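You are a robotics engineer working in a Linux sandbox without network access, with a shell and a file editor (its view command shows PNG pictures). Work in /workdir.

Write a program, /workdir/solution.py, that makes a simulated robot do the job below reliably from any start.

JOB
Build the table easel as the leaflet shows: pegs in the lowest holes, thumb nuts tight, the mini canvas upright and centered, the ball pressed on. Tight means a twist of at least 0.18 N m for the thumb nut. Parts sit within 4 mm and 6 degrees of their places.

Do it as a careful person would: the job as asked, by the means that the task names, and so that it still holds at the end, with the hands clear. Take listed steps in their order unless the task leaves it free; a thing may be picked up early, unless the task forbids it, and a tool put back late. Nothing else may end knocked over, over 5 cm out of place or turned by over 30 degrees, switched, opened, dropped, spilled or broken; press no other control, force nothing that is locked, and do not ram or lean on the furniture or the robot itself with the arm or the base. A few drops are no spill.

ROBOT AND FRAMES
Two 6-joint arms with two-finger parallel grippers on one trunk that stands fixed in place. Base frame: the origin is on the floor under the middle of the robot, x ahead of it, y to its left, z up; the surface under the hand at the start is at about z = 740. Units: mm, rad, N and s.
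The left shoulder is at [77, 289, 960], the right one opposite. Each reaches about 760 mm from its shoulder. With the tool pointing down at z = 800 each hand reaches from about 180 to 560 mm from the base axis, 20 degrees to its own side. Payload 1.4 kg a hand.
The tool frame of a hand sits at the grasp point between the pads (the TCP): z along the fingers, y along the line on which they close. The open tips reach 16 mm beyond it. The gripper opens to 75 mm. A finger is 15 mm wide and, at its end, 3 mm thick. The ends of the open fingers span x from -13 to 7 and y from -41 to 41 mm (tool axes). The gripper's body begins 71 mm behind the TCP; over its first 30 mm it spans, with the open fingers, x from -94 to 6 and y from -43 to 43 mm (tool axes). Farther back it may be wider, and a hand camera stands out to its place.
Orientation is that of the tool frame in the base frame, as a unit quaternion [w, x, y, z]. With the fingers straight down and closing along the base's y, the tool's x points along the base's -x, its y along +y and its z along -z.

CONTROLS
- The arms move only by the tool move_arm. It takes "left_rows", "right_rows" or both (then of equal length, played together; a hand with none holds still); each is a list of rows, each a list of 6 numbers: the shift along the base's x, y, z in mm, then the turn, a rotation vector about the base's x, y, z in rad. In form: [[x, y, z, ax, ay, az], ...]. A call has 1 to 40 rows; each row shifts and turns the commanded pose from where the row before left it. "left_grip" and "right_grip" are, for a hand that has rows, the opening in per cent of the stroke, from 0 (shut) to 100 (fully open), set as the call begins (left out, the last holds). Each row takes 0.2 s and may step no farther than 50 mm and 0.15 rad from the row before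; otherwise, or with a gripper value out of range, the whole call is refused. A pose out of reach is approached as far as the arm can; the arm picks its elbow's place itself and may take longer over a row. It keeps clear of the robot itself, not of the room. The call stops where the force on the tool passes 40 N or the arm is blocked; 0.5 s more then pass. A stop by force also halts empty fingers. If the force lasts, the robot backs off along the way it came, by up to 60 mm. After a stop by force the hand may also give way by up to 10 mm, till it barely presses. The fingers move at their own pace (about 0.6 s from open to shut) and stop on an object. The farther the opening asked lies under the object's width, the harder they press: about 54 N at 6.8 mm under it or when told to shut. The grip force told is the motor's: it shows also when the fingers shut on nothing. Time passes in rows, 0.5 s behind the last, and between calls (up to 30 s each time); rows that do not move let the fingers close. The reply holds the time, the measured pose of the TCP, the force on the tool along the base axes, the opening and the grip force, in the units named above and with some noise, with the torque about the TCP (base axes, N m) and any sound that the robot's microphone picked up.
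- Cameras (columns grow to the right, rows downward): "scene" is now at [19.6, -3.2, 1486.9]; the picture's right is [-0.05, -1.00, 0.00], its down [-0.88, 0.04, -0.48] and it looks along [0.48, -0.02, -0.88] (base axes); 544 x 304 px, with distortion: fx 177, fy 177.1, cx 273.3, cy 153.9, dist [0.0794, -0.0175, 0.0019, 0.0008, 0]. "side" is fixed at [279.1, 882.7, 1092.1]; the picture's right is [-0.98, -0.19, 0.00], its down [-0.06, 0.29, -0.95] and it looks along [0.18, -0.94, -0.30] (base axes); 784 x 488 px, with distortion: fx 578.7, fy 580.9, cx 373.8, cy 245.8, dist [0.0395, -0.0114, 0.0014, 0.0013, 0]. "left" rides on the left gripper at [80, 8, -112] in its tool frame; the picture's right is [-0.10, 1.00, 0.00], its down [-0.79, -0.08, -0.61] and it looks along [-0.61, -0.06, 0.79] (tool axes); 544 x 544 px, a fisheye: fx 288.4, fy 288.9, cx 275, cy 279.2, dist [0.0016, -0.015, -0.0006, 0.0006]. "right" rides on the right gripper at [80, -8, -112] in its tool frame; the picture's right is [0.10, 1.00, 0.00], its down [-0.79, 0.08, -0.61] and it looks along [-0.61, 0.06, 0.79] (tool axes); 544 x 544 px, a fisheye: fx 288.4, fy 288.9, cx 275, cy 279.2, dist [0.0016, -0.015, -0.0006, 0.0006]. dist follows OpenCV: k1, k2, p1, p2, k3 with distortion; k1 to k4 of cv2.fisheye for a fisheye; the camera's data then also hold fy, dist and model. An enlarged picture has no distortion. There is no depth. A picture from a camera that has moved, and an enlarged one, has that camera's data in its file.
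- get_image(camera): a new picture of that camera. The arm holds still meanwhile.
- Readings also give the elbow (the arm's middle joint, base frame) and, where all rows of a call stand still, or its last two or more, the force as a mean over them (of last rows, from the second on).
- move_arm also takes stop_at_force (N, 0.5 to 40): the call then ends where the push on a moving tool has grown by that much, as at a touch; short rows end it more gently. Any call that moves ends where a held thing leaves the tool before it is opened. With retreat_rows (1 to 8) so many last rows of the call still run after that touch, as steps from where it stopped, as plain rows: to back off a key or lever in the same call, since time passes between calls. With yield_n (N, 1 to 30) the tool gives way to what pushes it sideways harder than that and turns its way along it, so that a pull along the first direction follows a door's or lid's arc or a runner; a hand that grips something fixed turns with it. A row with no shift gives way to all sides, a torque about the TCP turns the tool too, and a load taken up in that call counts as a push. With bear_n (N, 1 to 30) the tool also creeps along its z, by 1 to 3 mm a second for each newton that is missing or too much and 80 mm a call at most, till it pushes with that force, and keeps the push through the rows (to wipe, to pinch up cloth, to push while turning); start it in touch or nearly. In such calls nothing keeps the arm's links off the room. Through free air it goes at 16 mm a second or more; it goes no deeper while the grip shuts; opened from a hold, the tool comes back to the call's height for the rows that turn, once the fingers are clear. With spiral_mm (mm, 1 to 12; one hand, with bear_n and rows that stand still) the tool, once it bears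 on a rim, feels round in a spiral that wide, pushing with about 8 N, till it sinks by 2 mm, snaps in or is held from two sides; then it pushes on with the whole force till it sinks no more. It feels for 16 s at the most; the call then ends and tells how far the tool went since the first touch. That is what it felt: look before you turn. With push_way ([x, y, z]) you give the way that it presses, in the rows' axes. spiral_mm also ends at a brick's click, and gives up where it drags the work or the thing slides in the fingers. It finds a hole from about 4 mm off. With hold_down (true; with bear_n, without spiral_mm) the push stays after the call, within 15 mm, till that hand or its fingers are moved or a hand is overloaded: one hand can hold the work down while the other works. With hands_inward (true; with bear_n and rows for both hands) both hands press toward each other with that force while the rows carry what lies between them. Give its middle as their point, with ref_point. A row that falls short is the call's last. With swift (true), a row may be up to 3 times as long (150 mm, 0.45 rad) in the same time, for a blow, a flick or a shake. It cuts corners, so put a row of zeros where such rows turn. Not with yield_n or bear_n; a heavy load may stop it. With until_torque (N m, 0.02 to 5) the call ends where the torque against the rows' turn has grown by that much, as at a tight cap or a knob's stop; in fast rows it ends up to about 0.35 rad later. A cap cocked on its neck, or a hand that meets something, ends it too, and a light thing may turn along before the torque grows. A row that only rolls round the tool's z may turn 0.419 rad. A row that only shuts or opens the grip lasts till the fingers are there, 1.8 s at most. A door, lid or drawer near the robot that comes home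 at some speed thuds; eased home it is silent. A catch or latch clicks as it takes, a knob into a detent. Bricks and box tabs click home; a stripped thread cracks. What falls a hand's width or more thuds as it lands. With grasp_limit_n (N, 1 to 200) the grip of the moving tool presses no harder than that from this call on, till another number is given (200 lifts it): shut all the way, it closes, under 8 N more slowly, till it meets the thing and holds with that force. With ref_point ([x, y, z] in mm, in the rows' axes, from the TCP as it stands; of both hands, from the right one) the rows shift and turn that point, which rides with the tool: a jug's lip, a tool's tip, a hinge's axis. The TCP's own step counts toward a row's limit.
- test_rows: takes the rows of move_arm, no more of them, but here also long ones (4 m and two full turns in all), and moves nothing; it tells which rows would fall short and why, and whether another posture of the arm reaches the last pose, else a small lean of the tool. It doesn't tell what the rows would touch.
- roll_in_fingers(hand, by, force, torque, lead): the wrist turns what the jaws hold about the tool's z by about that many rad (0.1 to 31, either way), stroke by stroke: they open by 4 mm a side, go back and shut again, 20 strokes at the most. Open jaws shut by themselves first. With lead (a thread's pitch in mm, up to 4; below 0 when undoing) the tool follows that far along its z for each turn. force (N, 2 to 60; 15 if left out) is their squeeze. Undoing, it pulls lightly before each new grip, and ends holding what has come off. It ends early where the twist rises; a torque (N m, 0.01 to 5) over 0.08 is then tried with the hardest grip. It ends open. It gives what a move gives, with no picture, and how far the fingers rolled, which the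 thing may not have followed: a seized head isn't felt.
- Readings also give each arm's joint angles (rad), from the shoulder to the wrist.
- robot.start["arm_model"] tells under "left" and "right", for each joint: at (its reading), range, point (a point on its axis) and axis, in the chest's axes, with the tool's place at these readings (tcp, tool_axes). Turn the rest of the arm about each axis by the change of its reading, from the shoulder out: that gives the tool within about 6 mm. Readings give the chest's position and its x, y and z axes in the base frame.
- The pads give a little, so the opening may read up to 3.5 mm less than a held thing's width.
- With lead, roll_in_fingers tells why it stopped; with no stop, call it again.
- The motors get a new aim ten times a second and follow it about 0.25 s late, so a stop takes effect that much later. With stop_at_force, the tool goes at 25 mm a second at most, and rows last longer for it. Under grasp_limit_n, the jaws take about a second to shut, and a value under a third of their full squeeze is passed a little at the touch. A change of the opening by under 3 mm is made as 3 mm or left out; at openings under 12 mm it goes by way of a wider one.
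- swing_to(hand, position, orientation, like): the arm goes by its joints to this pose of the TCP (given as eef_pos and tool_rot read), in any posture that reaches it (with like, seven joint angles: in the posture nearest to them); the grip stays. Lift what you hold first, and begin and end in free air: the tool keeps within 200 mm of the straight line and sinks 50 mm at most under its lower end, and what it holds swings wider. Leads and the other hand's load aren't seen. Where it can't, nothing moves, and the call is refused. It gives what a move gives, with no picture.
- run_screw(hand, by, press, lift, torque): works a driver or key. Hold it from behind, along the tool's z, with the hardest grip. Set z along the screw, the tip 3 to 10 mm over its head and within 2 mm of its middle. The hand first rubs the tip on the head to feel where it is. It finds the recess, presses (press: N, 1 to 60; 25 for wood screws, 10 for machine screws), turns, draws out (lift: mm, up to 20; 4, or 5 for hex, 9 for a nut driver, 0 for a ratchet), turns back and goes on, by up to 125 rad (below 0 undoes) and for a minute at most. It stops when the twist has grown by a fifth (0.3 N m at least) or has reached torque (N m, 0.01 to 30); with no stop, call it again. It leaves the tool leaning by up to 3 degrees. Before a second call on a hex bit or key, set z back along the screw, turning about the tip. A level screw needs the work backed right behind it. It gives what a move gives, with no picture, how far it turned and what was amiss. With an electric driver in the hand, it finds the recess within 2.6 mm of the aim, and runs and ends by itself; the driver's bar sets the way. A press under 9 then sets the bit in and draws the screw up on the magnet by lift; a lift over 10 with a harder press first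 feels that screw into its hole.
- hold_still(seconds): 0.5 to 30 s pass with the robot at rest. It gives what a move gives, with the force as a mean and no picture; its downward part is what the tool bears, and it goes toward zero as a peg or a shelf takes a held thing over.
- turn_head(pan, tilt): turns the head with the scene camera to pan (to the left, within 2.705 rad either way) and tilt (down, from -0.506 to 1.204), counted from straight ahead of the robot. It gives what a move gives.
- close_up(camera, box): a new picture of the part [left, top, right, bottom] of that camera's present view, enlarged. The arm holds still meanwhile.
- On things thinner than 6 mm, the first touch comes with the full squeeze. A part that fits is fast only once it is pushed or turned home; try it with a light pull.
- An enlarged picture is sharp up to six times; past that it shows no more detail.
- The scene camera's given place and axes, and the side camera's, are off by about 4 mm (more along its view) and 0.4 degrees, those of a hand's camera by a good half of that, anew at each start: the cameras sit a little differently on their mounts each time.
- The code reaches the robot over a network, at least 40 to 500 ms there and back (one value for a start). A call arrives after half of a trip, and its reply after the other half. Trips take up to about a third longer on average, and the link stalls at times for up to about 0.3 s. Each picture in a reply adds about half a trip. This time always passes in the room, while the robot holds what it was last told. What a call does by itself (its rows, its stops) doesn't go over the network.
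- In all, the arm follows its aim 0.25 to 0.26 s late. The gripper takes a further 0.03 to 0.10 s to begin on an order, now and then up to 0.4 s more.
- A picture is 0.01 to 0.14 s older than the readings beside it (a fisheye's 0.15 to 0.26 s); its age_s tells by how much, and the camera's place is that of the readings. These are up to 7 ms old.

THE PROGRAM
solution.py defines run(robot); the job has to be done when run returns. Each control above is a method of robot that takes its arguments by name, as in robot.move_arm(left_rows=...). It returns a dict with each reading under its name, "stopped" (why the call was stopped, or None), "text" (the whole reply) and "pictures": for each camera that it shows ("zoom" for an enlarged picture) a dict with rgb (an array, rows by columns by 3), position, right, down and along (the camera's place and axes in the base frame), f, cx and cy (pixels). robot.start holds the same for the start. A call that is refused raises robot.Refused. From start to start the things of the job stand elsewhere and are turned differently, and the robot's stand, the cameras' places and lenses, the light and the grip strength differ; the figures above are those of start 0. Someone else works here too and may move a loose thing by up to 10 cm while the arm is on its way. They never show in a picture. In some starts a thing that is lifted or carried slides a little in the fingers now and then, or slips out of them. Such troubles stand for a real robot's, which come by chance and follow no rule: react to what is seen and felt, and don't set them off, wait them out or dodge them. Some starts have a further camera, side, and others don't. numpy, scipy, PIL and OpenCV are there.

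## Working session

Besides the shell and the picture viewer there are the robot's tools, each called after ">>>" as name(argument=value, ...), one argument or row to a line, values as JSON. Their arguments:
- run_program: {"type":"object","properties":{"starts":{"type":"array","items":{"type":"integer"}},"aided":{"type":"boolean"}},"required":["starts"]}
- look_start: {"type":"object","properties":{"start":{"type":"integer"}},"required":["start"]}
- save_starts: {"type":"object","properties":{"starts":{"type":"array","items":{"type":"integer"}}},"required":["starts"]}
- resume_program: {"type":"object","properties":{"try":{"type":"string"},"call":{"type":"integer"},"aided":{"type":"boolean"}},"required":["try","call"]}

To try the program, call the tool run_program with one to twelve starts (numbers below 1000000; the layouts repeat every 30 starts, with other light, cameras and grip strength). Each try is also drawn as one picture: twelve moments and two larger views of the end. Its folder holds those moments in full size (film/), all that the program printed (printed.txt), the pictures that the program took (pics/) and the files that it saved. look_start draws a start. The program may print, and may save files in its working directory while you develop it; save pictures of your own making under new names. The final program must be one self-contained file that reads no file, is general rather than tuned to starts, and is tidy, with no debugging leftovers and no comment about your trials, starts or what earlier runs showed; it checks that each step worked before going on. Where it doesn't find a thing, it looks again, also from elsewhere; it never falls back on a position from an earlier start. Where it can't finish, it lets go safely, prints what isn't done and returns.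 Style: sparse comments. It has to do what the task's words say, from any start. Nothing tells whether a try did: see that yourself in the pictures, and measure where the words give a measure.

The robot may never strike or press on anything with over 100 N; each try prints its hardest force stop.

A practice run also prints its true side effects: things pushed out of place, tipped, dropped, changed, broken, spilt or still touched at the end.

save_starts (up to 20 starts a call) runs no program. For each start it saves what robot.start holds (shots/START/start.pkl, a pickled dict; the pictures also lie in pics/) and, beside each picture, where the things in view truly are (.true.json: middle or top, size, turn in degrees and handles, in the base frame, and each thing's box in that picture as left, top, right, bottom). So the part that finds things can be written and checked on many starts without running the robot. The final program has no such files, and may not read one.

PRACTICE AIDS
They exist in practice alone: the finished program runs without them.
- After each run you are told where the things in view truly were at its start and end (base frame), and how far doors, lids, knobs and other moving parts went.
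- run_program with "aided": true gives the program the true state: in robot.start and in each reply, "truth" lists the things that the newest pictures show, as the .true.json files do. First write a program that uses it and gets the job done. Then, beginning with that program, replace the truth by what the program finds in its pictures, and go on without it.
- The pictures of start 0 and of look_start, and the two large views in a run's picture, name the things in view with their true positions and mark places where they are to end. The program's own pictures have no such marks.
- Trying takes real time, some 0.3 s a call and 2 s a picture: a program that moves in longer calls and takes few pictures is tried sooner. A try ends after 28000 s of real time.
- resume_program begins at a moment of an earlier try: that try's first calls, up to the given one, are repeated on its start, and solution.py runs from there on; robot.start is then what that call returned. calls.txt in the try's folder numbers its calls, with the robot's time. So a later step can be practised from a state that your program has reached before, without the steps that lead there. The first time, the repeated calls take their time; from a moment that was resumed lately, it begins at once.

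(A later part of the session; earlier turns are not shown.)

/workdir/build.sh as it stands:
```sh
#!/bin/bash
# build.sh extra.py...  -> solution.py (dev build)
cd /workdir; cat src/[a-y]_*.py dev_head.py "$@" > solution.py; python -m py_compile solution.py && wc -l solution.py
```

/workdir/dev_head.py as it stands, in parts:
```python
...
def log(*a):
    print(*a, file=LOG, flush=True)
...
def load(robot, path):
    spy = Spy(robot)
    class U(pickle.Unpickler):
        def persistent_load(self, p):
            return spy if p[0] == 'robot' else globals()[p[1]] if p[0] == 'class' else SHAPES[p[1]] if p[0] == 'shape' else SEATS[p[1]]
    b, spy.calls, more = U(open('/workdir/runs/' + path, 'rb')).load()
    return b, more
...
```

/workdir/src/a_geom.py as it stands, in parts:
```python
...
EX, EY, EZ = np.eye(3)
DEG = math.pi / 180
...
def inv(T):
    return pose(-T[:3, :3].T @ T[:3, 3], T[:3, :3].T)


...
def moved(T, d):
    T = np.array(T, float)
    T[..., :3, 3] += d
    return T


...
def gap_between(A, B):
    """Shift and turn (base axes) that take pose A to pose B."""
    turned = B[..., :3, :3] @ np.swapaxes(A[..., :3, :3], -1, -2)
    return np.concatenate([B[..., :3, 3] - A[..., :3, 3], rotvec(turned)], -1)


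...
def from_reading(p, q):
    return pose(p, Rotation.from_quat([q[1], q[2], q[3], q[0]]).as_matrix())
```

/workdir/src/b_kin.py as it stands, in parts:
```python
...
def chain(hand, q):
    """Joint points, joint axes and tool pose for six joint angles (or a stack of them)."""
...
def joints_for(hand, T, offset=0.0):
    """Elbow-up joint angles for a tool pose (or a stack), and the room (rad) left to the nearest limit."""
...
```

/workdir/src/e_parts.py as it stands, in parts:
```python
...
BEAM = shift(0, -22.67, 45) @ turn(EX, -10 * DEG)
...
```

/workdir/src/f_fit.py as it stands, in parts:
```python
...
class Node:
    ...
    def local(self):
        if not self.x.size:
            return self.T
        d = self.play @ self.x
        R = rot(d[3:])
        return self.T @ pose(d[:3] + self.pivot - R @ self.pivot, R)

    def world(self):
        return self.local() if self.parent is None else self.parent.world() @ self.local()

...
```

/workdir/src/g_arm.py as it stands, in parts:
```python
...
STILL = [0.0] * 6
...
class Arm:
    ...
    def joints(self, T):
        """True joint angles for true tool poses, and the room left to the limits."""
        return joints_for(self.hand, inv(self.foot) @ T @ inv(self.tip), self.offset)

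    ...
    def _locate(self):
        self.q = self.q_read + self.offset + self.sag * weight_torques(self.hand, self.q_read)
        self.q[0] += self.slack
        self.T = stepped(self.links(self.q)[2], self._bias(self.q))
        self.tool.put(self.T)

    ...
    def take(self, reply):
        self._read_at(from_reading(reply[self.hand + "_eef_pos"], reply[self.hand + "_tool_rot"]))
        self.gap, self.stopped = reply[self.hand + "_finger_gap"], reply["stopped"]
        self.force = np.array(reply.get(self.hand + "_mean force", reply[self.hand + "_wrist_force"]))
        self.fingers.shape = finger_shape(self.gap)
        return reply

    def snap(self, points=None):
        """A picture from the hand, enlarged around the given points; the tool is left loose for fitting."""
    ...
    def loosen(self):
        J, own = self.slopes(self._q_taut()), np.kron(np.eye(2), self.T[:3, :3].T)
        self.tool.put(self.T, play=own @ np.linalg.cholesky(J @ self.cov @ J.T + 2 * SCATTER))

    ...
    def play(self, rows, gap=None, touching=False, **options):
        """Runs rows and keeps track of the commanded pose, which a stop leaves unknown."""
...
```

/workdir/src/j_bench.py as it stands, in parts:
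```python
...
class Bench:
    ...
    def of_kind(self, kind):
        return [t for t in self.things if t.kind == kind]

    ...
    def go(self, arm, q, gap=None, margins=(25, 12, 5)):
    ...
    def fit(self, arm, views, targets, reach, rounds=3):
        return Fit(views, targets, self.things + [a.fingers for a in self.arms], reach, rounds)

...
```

>>> run_program(
  starts=[0],
  aided=true,
)

```text
start 0: the program ran to its end; ended at 267 s after 97 calls; force stops 0; side effects: kit easel upright0 is still touched; picture: runs/012_start0/film.png
truly, at the start (base frame, mm): easel base middle [558.0, 5.0, 764.0], turned 171.0 degrees; easel upright middle [430.0, 271.0, 748.0], turned 2.0 degrees; ledge peg middle [523.0, -274.0, 747.0], turned -21.0 degrees; easel upright middle [465.0, 286.0, 748.0], turned 0.0 degrees; ledge peg middle [379.0, -59.0, 747.0], turned 47.0 degrees; canvas ledge middle [422.0, -468.0, 750.0], turned 13.0 degrees; cross rail middle [606.0, -391.0, 748.0], turned -120.0 degrees; easel mast middle [350.0, 283.0, 746.0], turned 9.0 degrees; mini canvas middle [553.0, 322.0, 821.0], turned -78.0 degrees; canvas clamp middle [585.0, -148.0, 753.0], turned -62.0 degrees; thumb nut middle [455.0, -226.0, 747.0], turned 110.0 degrees; thumb nut middle [311.0, -239.0, 747.0], turned -123.0 degrees; mast ball middle [330.0, 52.0, 751.0], turned 50.0 degrees; peg holder middle [360.0, -350.0, 755.0], turned -90.0 degrees; canvas holder middle [553.0, 322.0, 755.0], turned -78.0 degrees
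truly, at the end (base frame, mm): easel base middle [443.0, 42.0, 764.0], turned 60.0 degrees; easel upright middle [383.0, 4.0, 850.0], turned 102.0 degrees; ledge peg middle [523.0, -274.0, 747.0], turned -21.0 degrees; easel upright middle [465.0, 286.0, 748.0], turned 0.0 degrees; ledge peg middle [379.0, -59.0, 747.0], turned 47.0 degrees; canvas ledge middle [422.0, -468.0, 750.0], turned 13.0 degrees; cross rail middle [606.0, -391.0, 748.0], turned -120.0 degrees; easel mast middle [350.0, 283.0, 746.0], turned 9.0 degrees; mini canvas middle [553.0, 322.0, 821.0], turned -78.0 degrees; canvas clamp middle [585.0, -148.0, 753.0], turned -62.0 degrees; thumb nut middle [455.0, -226.0, 747.0], turned 110.0 degrees; thumb nut middle [311.0, -239.0, 747.0], turned -123.0 degrees; mast ball middle [330.0, 52.0, 751.0], turned 50.0 degrees; peg holder middle [360.0, -350.0, 755.0], turned -90.0 degrees; canvas holder middle [553.0, 322.0, 755.0], turned -78.0 degrees
```

```bash
cd /workdir && grep -v ^calib runs/012_start0/log.txt | cut -c1-400 | tail -n +14; tail -5 runs/012_start0/calls.txt | cut -c1-200
```

```text
look upright 0.94 [-0.08  0.   -0.21  0.    0.07  0.  ] [-0.19 -0.    0.32 -0.01  0.11 -0.  ]
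at grip [-0.4  -1.1  -0.94 -0.24 -0.17 -0.08] None [-1.29  0.37  1.06]
shut 15.1 16 55.0 [ 0.67 -0.86  0.74]
hold upright 0.97 [ 0.21  1.07  0.21  0.08 -0.18 -0.3 ] 15.1
SAVED a call 65
   seen 0.85 0.86 [ 2.04  0.52 46.96  0.43 -0.31 -0.47] [0.27 0.65 0.36 0.33 0.16 0.94]
read [ 1.74  1.77 25.81  0.39 -0.32 -0.17]
   seen 0.9 0.86 [ 2.49  1.63 26.12  0.36 -0.43 -0.1 ] [0.23 0.66 0.28 0.35 0.14 0.94]
read [ 1.75  1.78 24.48  0.43 -0.34 -0.2 ]
   seen 0.89 0.87 [ 2.53  2.94 24.82  0.9  -0.5  -0.21] [0.23 0.65 0.28 0.34 0.14 0.93]
read [ 1.81  2.8  24.64  0.83 -0.36 -0.27]
   seen 0.89 0.87 [ 2.45  3.08 24.9   1.01 -0.47 -0.26] [0.24 0.65 0.28 0.34 0.14 0.93]
read [ 1.15  0.25 24.93  0.04 -0.15 -0.04]
   seen 0.91 0.86 [ 1.95 -0.52 25.37 -0.21 -0.34 -0.18] [0.23 0.67 0.28 0.35 0.14 0.94]
read [ 1.57  0.16 25.15  0.13 -0.28 -0.11]
   seen 0.9 0.87 [ 1.78  0.49 25.3   0.14 -0.42  0.02] [0.23 0.66 0.29 0.34 0.14 0.94]
read [ 0.36  0.58 24.85  0.14 -0.19 -0.17]
   seen 0.9 0.88 [ 1.73  0.35 25.34  0.11 -0.41  0.03] [0.23 0.66 0.29 0.34 0.14 0.93]
read [ 0.3   0.51 24.98  0.12 -0.18 -0.17]
   seen 0.9 0.88 [ 1.69  0.3  25.43  0.12 -0.41  0.14] [0.23 0.66 0.29 0.34 0.14 0.93]
read [-0.13  0.46 25.15  0.14 -0.16 -0.21]
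   seen 0.9 0.86 [ 1.4   0.2  25.55  0.12 -0.36  0.1 ] [0.23 0.66 0.29 0.34 0.14 0.94]
SAVED b call 84
in 23 [ 1.31 -0.95 23.8  -0.02 -0.15 -0.07] None [-3.05  2.2   3.51]
   seen 0.9 0.87 [ 1.71 -1.11 24.45 -0.04 -0.29  0.12] [0.23 0.66 0.28 0.35 0.13 0.94]
in 20 [ 0.68 -5.07 23.78 -0.99 -0.12  0.07] None [-3.96  3.43  5.92]
   seen 0.92 0.87 [ 1.6  -1.48 24.36  0.39 -0.25  0.14] [0.23 0.66 0.28 0.34 0.14 0.93]
in 16 [-0.71 -8.19 23.73 -1.69  0.35  0.16] None [-0.68  0.18  3.13]
   seen 0.91 0.86 [ 0.45 -6.52 24.16 -1.29  0.26 -0.03] [0.22 0.67 0.28 0.35 0.14 0.94]
   # 91 move_arm the left tool went since the first touch: [-1.6, 0.5, -1.6]
spiral [ -6.36 -25.72  22.1  -10.64   2.77   1.87] [-2.6   2.38  9.14]
   seen 0.75 0.51 [ -5.21 -28.84  26.66 -10.78   2.92   3.21] [0.3  1.37 0.41 0.61 0.17 1.  ]
bear [ -5.54 -33.98  18.72 -11.6    2.59   2.5 ] [-4.91  3.24 23.54]
   seen 0.17 0.49 [ -2.65 -33.54  17.34 -11.41   1.85   3.18] [0.5  1.73 0.54 0.68 0.19 1.02]
[('base', [443.0, 42.0, 764.0], 60.0, 0), ('upright', [383.0, 4.0, 850.0], 102.0, 43), ('upright', [465.0, 286.0, 748.0], 0.0, 90)]
93 263.1 s move_arm
94 263.2 s get_image
95 265.0 s move_arm
96 267.0 s move_arm
97 267.1 s get_image
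```

```bash
cd /workdir && cat > x5.py <<'E'
def run(robot):
    b, m = load(robot, '012_start0/state_a.pkl'); up, goal = m['up'], m['goal']
    a = b.arms[0]; base = b.of_kind('base')[0]; robot = b.robot
    def target(h): return base.world() @ BEAM @ moved(goal, EZ * h) @ inv(up.local())
    b.go(a, a.joints(target(24 + 25))[0])
    r = robot.last
    r = a.take(robot.swing_to(hand='left', position=r['left_eef_pos'], orientation=r['left_tool_rot'], like=r['left_joint angles']))
    a.aim = from_reading(r['left_eef_pos'], r['left_tool_rot']); log(r['time'], a.q_read)
    U = (base.world() @ BEAM)[:3, :3]; A0 = a.aim.copy(); L = up.local()
    def mv(d, n=1, rest=0):
        a.play([list(np.r_[U @ d, 0, 0, 0] / n)] * n + [STILL] * rest, touching=True)
        return np.r_[U.T @ ((a.read @ L)[:3, 3] - (a.aim @ L)[:3, 3]), (a.q_read - joints_for('left', a.aim)[0]) / DEG]
    for n, rest in ((1, 0), (4, 0), (1, 2)):
        E = []
        for i in range(8):
            E.append([mv(np.array([0, 0, 12.]), 2), mv(np.array([0, 0, -8.]), n, rest), mv(np.array([0, 0, -4.]), n, rest)])
        E = np.array(E); log('rows', n, rest); log(E.mean(0)); log(E.std(0)); log(E[:, 2, :3].T)
    for j in range(6):
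        for size in (.25, .5, 1, 2):
            E = []
            for s in (1, 1, -1, -1):
                q = joints_for('left', a.aim)[0]; q[j] += s * size * DEG
                a.play([list(gap_between(a.aim, chain('left', q)[2]))], touching=True)
                E.append((a.q_read - q)[j] / DEG)
            log('joint', j + 1, size, np.array(E))
    for s in (1, 1, 1, -1, -1, -1, -1, -1, -1, 1, 1, 1, 1, 1, 1):
        q = joints_for('left', a.aim)[0]; q[0] += s * .15 * DEG
        a.play([list(gap_between(a.aim, chain('left', q)[2]))] + [STILL] * 2, touching=True)
        v = a.snap(); base.loosen(); f = b.fit(a, [v], [base], 4)
        log('J1', s, q[0] / DEG, a.q_read[0] / DEG, a.joints(a.tool.world())[0][0] / DEG); a._locate()
E
./build.sh x5.py
```

```text
1383 solution.py
```

>>> resume_program(
  try="runs/012_start0",
  call=65,
  aided=true,
)

```text
start 0: the program ran to its end; ended at 407 s after 201 calls; force stops 0; side effects: kit easel upright0 is still touched; picture: runs/013_start0/film.png
truly, at the start (base frame, mm): easel base middle [558.0, 5.0, 764.0], turned 171.0 degrees; easel upright middle [430.0, 271.0, 748.0], turned 2.0 degrees; ledge peg middle [523.0, -274.0, 747.0], turned -21.0 degrees; easel upright middle [465.0, 286.0, 748.0], turned 0.0 degrees; ledge peg middle [379.0, -59.0, 747.0], turned 47.0 degrees; canvas ledge middle [422.0, -468.0, 750.0], turned 13.0 degrees; cross rail middle [606.0, -391.0, 748.0], turned -120.0 degrees; easel mast middle [350.0, 283.0, 746.0], turned 9.0 degrees; mini canvas middle [553.0, 322.0, 821.0], turned -78.0 degrees; canvas clamp middle [585.0, -148.0, 753.0], turned -62.0 degrees; thumb nut middle [455.0, -226.0, 747.0], turned 110.0 degrees; thumb nut middle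 [311.0, -239.0, 747.0], turned -123.0 degrees; mast ball middle [330.0, 52.0, 751.0], turned 50.0 degrees; peg holder middle [360.0, -350.0, 755.0], turned -90.0 degrees; canvas holder middle [553.0, 322.0, 755.0], turned -78.0 degrees
truly, at the end (base frame, mm): easel base middle [442.0, 44.0, 764.0], turned 60.0 degrees; easel upright middle [411.0, -16.0, 887.0], turned 59.0 degrees; ledge peg middle [523.0, -274.0, 747.0], turned -21.0 degrees; easel upright middle [465.0, 286.0, 748.0], turned 0.0 degrees; ledge peg middle [379.0, -59.0, 747.0], turned 47.0 degrees; canvas ledge middle [422.0, -468.0, 750.0], turned 13.0 degrees; cross rail middle [606.0, -391.0, 748.0], turned -120.0 degrees; easel mast middle [350.0, 283.0, 746.0], turned 9.0 degrees; mini canvas middle [553.0, 322.0, 821.0], turned -78.0 degrees; canvas clamp middle [585.0, -148.0, 753.0], turned -62.0 degrees; thumb nut middle [455.0, -226.0, 747.0], turned 110.0 degrees; thumb nut middle [311.0, -239.0, 747.0], turned -123.0 degrees; mast ball middle [330.0, 52.0, 751.0], turned 50.0 degrees; peg holder middle [360.0, -350.0, 755.0], turned -90.0 degrees; canvas holder middle [553.0, 322.0, 755.0], turned -78.0 degrees
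```

```bash
cd /workdir && cat runs/013_start0/log.txt | head -120; ls; wc -l src/*.py
```

```text
226.8 [ 0.82  0.21  2.46 -0.84  1.85  0.12]
rows 1 0
[[-0.51  0.55 -1.43 -0.03  0.23  0.08 -0.23 -0.25 -0.05]
 [-0.29  0.69 -0.26  0.02 -0.06 -0.04  0.27 -0.12 -0.06]
 [ 0.12  0.89 -0.91 -0.05  0.04 -0.    0.17 -0.18 -0.06]]
[[0.51 0.5  0.39 0.09 0.12 0.11 0.11 0.09 0.04]
 [0.34 0.77 0.55 0.06 0.17 0.16 0.15 0.08 0.04]
 [0.41 0.38 0.67 0.08 0.18 0.05 0.14 0.1  0.03]]
[[ 0.06  0.78  0.35  0.13 -0.4  -0.58  0.25  0.39]
 [ 0.92  0.47  0.19  1.15  1.08  1.05  0.76  1.48]
 [-0.96 -1.22 -1.07 -1.36 -0.73 -1.79 -0.78  0.66]]
rows 4 0
[[-0.74 -0.55 -2.14 -0.05  0.56 -0.13 -0.39 -0.26 -0.05]
 [-0.52 -0.36 -1.25  0.    0.33 -0.26  0.08 -0.12 -0.06]
 [-0.41 -0.48 -1.75 -0.03  0.44 -0.35  0.12 -0.13 -0.03]]
[[0.45 0.97 0.78 0.06 0.3  0.21 0.18 0.04 0.04]
 [0.34 0.82 0.98 0.06 0.32 0.17 0.23 0.08 0.04]
 [0.3  0.96 0.33 0.08 0.18 0.16 0.09 0.12 0.04]]
[[-0.11 -0.54 -0.07 -0.51 -0.12 -0.37 -1.06 -0.49]
 [ 1.16 -0.64  0.54 -0.18 -0.42 -1.03 -1.2  -2.1 ]
 [-1.27 -1.32 -1.58 -2.31 -1.9  -1.89 -1.94 -1.76]]
rows 1 2
[[-1.01 -1.83 -2.62 -0.06  0.87 -0.39 -0.47 -0.26 -0.06]
 [-0.97 -1.44 -1.69 -0.01  0.59 -0.53  0.1  -0.18 -0.07]
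 [-0.61 -1.11 -2.17 -0.04  0.63 -0.48  0.05 -0.15 -0.04]]
[[0.39 0.35 0.35 0.07 0.08 0.09 0.19 0.04 0.05]
 [0.24 0.48 0.23 0.06 0.08 0.12 0.13 0.08 0.03]
 [0.35 0.45 0.65 0.05 0.13 0.09 0.13 0.07 0.04]]
[[-0.9  -0.52 -1.13 -0.64 -0.29  0.08 -0.69 -0.8 ]
 [-0.94 -0.75 -1.22 -1.78 -1.37 -0.25 -1.51 -1.03]
 [-1.59 -1.95 -1.32 -1.83 -1.77 -3.24 -2.89 -2.76]]
joint 1 0.25 [-0.08 -0.27 -0.14  0.03]
joint 1 0.5 [-0.14 -0.02  0.03  0.07]
joint 1 1 [-0.22 -0.22 -0.03 -0.02]
joint 1 2 [-0.11 -0.05 -0.13 -0.03]
joint 2 0.25 [0.63 0.3  0.34 0.64]
joint 2 0.5 [0.63 0.61 0.75 0.8 ]
joint 2 1 [0.75 0.59 0.69 0.85]
joint 2 2 [0.48 0.59 1.05 0.96]
joint 3 0.25 [-0.31 -0.43 -0.39 -0.44]
joint 3 0.5 [-0.27 -0.38 -0.41 -0.61]
joint 3 1 [-0.87 -0.5  -0.28 -0.29]
joint 3 2 [-0.6  -0.5  -0.2  -0.32]
joint 4 0.25 [-0.46 -0.4  -0.14 -0.23]
joint 4 0.5 [-0.71 -0.16  0.01  0.31]
joint 4 1 [-0.12 -0.14 -0.41 -0.29]
joint 4 2 [-0.74 -0.63 -0.32  0.21]
joint 5 0.25 [-0.13 -0.48 -0.09  0.16]
joint 5 0.5 [-0.47 -0.43 -0.35 -0.43]
joint 5 1 [-0.13 -0.33  0.19  0.28]
joint 5 2 [-0.52 -0.39  0.16  0.06]
joint 6 0.25 [-0.16 -0.05  0.08  0.01]
joint 6 0.5 [ 0.08 -0.4   0.1   0.27]
joint 6 1 [-0.22 -0.46  0.26  0.29]
joint 6 2 [-0.16 -0.27  0.21  0.16]
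J1 1 46.87528839580261 46.85501385255229 46.9589210366686
J1 1 47.02528839580258 46.99211627866584 47.07493511210686
J1 1 47.17528839580256 47.21549892895425 47.30513494915164
J1 -1 47.02528839580255 47.04864082665585 47.28177996313431
J1 -1 46.87528839580254 46.83034977164362 47.175827488897205
J1 -1 46.72528839580254 46.720793113430176 47.057979337476844
J1 -1 46.57528839580253 46.38831935702141 46.80248022034005
J1 -1 46.42528839580251 46.49348213207367 46.78271482925723
J1 -1 46.27528839580248 46.50740485809679 46.78715477648464
J1 1 46.425288395802454 46.5080126043458 46.785235473923386
J1 1 46.57528839580244 46.835669345427085 46.93812264289531
J1 1 46.72528839580243 46.63270057570252 46.93660919028591
J1 1 46.87528839580242 46.74470286765171 46.93509348151391
J1 1 47.0252883958024 46.978291091207296 47.064731755748824
J1 1 47.175288395802376 47.075839622355254 47.12879307582649
__pycache__
build.sh
dev_head.py
err.pkl
exp1.py
exp2.py
exp3.py
exp4.py
exp5.py
geo.json
geo.py
geo_new.json
lib.py
meas.py
old
pics
runs
shots
solution.py
src
start0
study.py
study2.py
t_err0.py
t_err1.py
t_err2.py
t_err3.py
t_fing.py
t_geo.py
t_grip.py
t_grip2.py
t_kin.py
t_lag.py
tile.py
tmp
x1.py
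x2.py
x3.py
x4.py
x5.py
   91 src/a_geom.py
   59 src/b_kin.py
   71 src/c_cam.py
  111 src/d_shape.py
   74 src/e_parts.py
  227 src/f_fit.py
  178 src/g_arm.py
  136 src/h_plan.py
   75 src/i_grips.py
  109 src/j_bench.py
  167 src/k_handle.py
 1298 total
```

```bash
cd /workdir && cat x5.py; cat dev_head.py; cat build.sh
```

```text
def run(robot):
    b, m = load(robot, '012_start0/state_a.pkl'); up, goal = m['up'], m['goal']
    a = b.arms[0]; base = b.of_kind('base')[0]; robot = b.robot
    def target(h): return base.world() @ BEAM @ moved(goal, EZ * h) @ inv(up.local())
    b.go(a, a.joints(target(24 + 25))[0])
    r = robot.last
    r = a.take(robot.swing_to(hand='left', position=r['left_eef_pos'], orientation=r['left_tool_rot'], like=r['left_joint angles']))
    a.aim = from_reading(r['left_eef_pos'], r['left_tool_rot']); log(r['time'], a.q_read)
    U = (base.world() @ BEAM)[:3, :3]; A0 = a.aim.copy(); L = up.local()
    def mv(d, n=1, rest=0):
        a.play([list(np.r_[U @ d, 0, 0, 0] / n)] * n + [STILL] * rest, touching=True)
        return np.r_[U.T @ ((a.read @ L)[:3, 3] - (a.aim @ L)[:3, 3]), (a.q_read - joints_for('left', a.aim)[0]) / DEG]
    for n, rest in ((1, 0), (4, 0), (1, 2)):
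        E = []
        for i in range(8):
            E.append([mv(np.array([0, 0, 12.]), 2), mv(np.array([0, 0, -8.]), n, rest), mv(np.array([0, 0, -4.]), n, rest)])
        E = np.array(E); log('rows', n, rest); log(E.mean(0)); log(E.std(0)); log(E[:, 2, :3].T)
    for j in range(6):
        for size in (.25, .5, 1, 2):
            E = []
            for s in (1, 1, -1, -1):
                q = joints_for('left', a.aim)[0]; q[j] += s * size * DEG
                a.play([list(gap_between(a.aim, chain('left', q)[2]))], touching=True)
                E.append((a.q_read - q)[j] / DEG)
            log('joint', j + 1, size, np.array(E))
    for s in (1, 1, 1, -1, -1, -1, -1, -1, -1, 1, 1, 1, 1, 1, 1):
        q = joints_for('left', a.aim)[0]; q[0] += s * .15 * DEG
        a.play([list(gap_between(a.aim, chain('left', q)[2]))] + [STILL] * 2, touching=True)
        v = a.snap(); base.loosen(); f = b.fit(a, [v], [base], 4)
        log('J1', s, q[0] / DEG, a.q_read[0] / DEG, a.joints(a.tool.world())[0][0] / DEG); a._locate()

import pickle, time, traceback
LOG = open("log.txt", "w")
np.set_printoptions(precision=2, suppress=True, linewidth=200)
def log(*a):
    print(*a, file=LOG, flush=True)
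NAMES={'easel base':'base','easel upright':'upright','ledge peg':'peg','canvas ledge':'ledge','cross rail':'rail','thumb nut':'nut','easel mast':'mast','mini canvas':'canvas','canvas clamp':'clamp','mast ball':'ball','canvas holder':'holder','peg holder':'block'}
def truth_pose(t):
    T=pose(t['centre'],rot(EZ*t['yaw']*DEG)@rot(EX*t['tilt']*DEG))
    if t['name']=='mini canvas': return T@turn(EX,-math.pi/2)@shift(0,0,-75)
    if t['name']=='ledge peg': T=T@turn(EX,math.pi)
    return T@shift(0,0,-t['size'][2]/2)
def aided(robot, cls=None):
    b = (cls or Handler)(Spy(robot))
    b.things = [new_thing(NAMES[t['name']], truth_pose(t), 1, 1) for t in robot.start['truth'] if t['name'] in NAMES]
    b.of_kind('base')[0].loosen()
    x = b.of_kind('block')[0].T[0, 3] + 340
    b.edge = x - 340 - 95
    b.fixtures = [Node(np.eye(4), shape=Shape(WHITE).solid([(x + a, y, z) for y in (-400, 300) for a, z in ((0, 740), (150, 1010), (250, 740))]).done())]
    for a in b.arms: b.aim_camera(a)
    for a in b.arms: a.follow([PARKED])
    return b

class Spy:
    def __init__(self, robot, calls=0):
        self.__dict__.update(r=robot, calls=calls, start=robot.start, Refused=robot.Refused, last=None)
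    def __getattr__(self, name):
        f = getattr(self.r, name)
        def call(**kw):
            self.calls += 1
            r = f(**kw); self.last = r
            extra = [l for l in r['text'].split('\n') if not l.startswith(('time', 'left_', 'right_', 'chest', 'head', 'left j', 'right j', 'picture', 'truth')) and l.strip()]
            if extra and name not in ('get_image', 'close_up'): log('   #', self.calls, name, *extra)
            return r
        return call
class _P(pickle.Pickler):
    def persistent_id(self, o):
        if isinstance(o, Spy): return ('robot',)
        if isinstance(o, type) and globals().get(o.__name__) is o and o.__module__ == __name__: return ('class', o.__name__)
        if isinstance(o, Shape):
            for k, s in SHAPES.items():
                if s is o: return ('shape', k)
        if isinstance(o, Seat): return ('seat', SEATS.index(o))
def save(tag, b, **more):
    with open(f'state_{tag}.pkl', 'wb') as f: _P(f).dump((b, b.robot.calls, more))
    log('SAVED', tag, 'call', b.robot.calls)
def load(robot, path):
    spy = Spy(robot)
    class U(pickle.Unpickler):
        def persistent_load(self, p):
            return spy if p[0] == 'robot' else globals()[p[1]] if p[0] == 'class' else SHAPES[p[1]] if p[0] == 'shape' else SEATS[p[1]]
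    b, spy.calls, more = U(open('/workdir/runs/' + path, 'rb')).load()
    return b, more
def truth(b, *kinds):
    return [(NAMES[t['name']], t['centre'], t['yaw'], t['tilt']) for t in b.robot.get_image(camera='scene')['truth'] if NAMES.get(t['name']) in kinds]
#!/bin/bash
# build.sh extra.py...  -> solution.py (dev build)
cd /workdir; cat src/[a-y]_*.py dev_head.py "$@" > solution.py; python -m py_compile solution.py && wc -l solution.py
```

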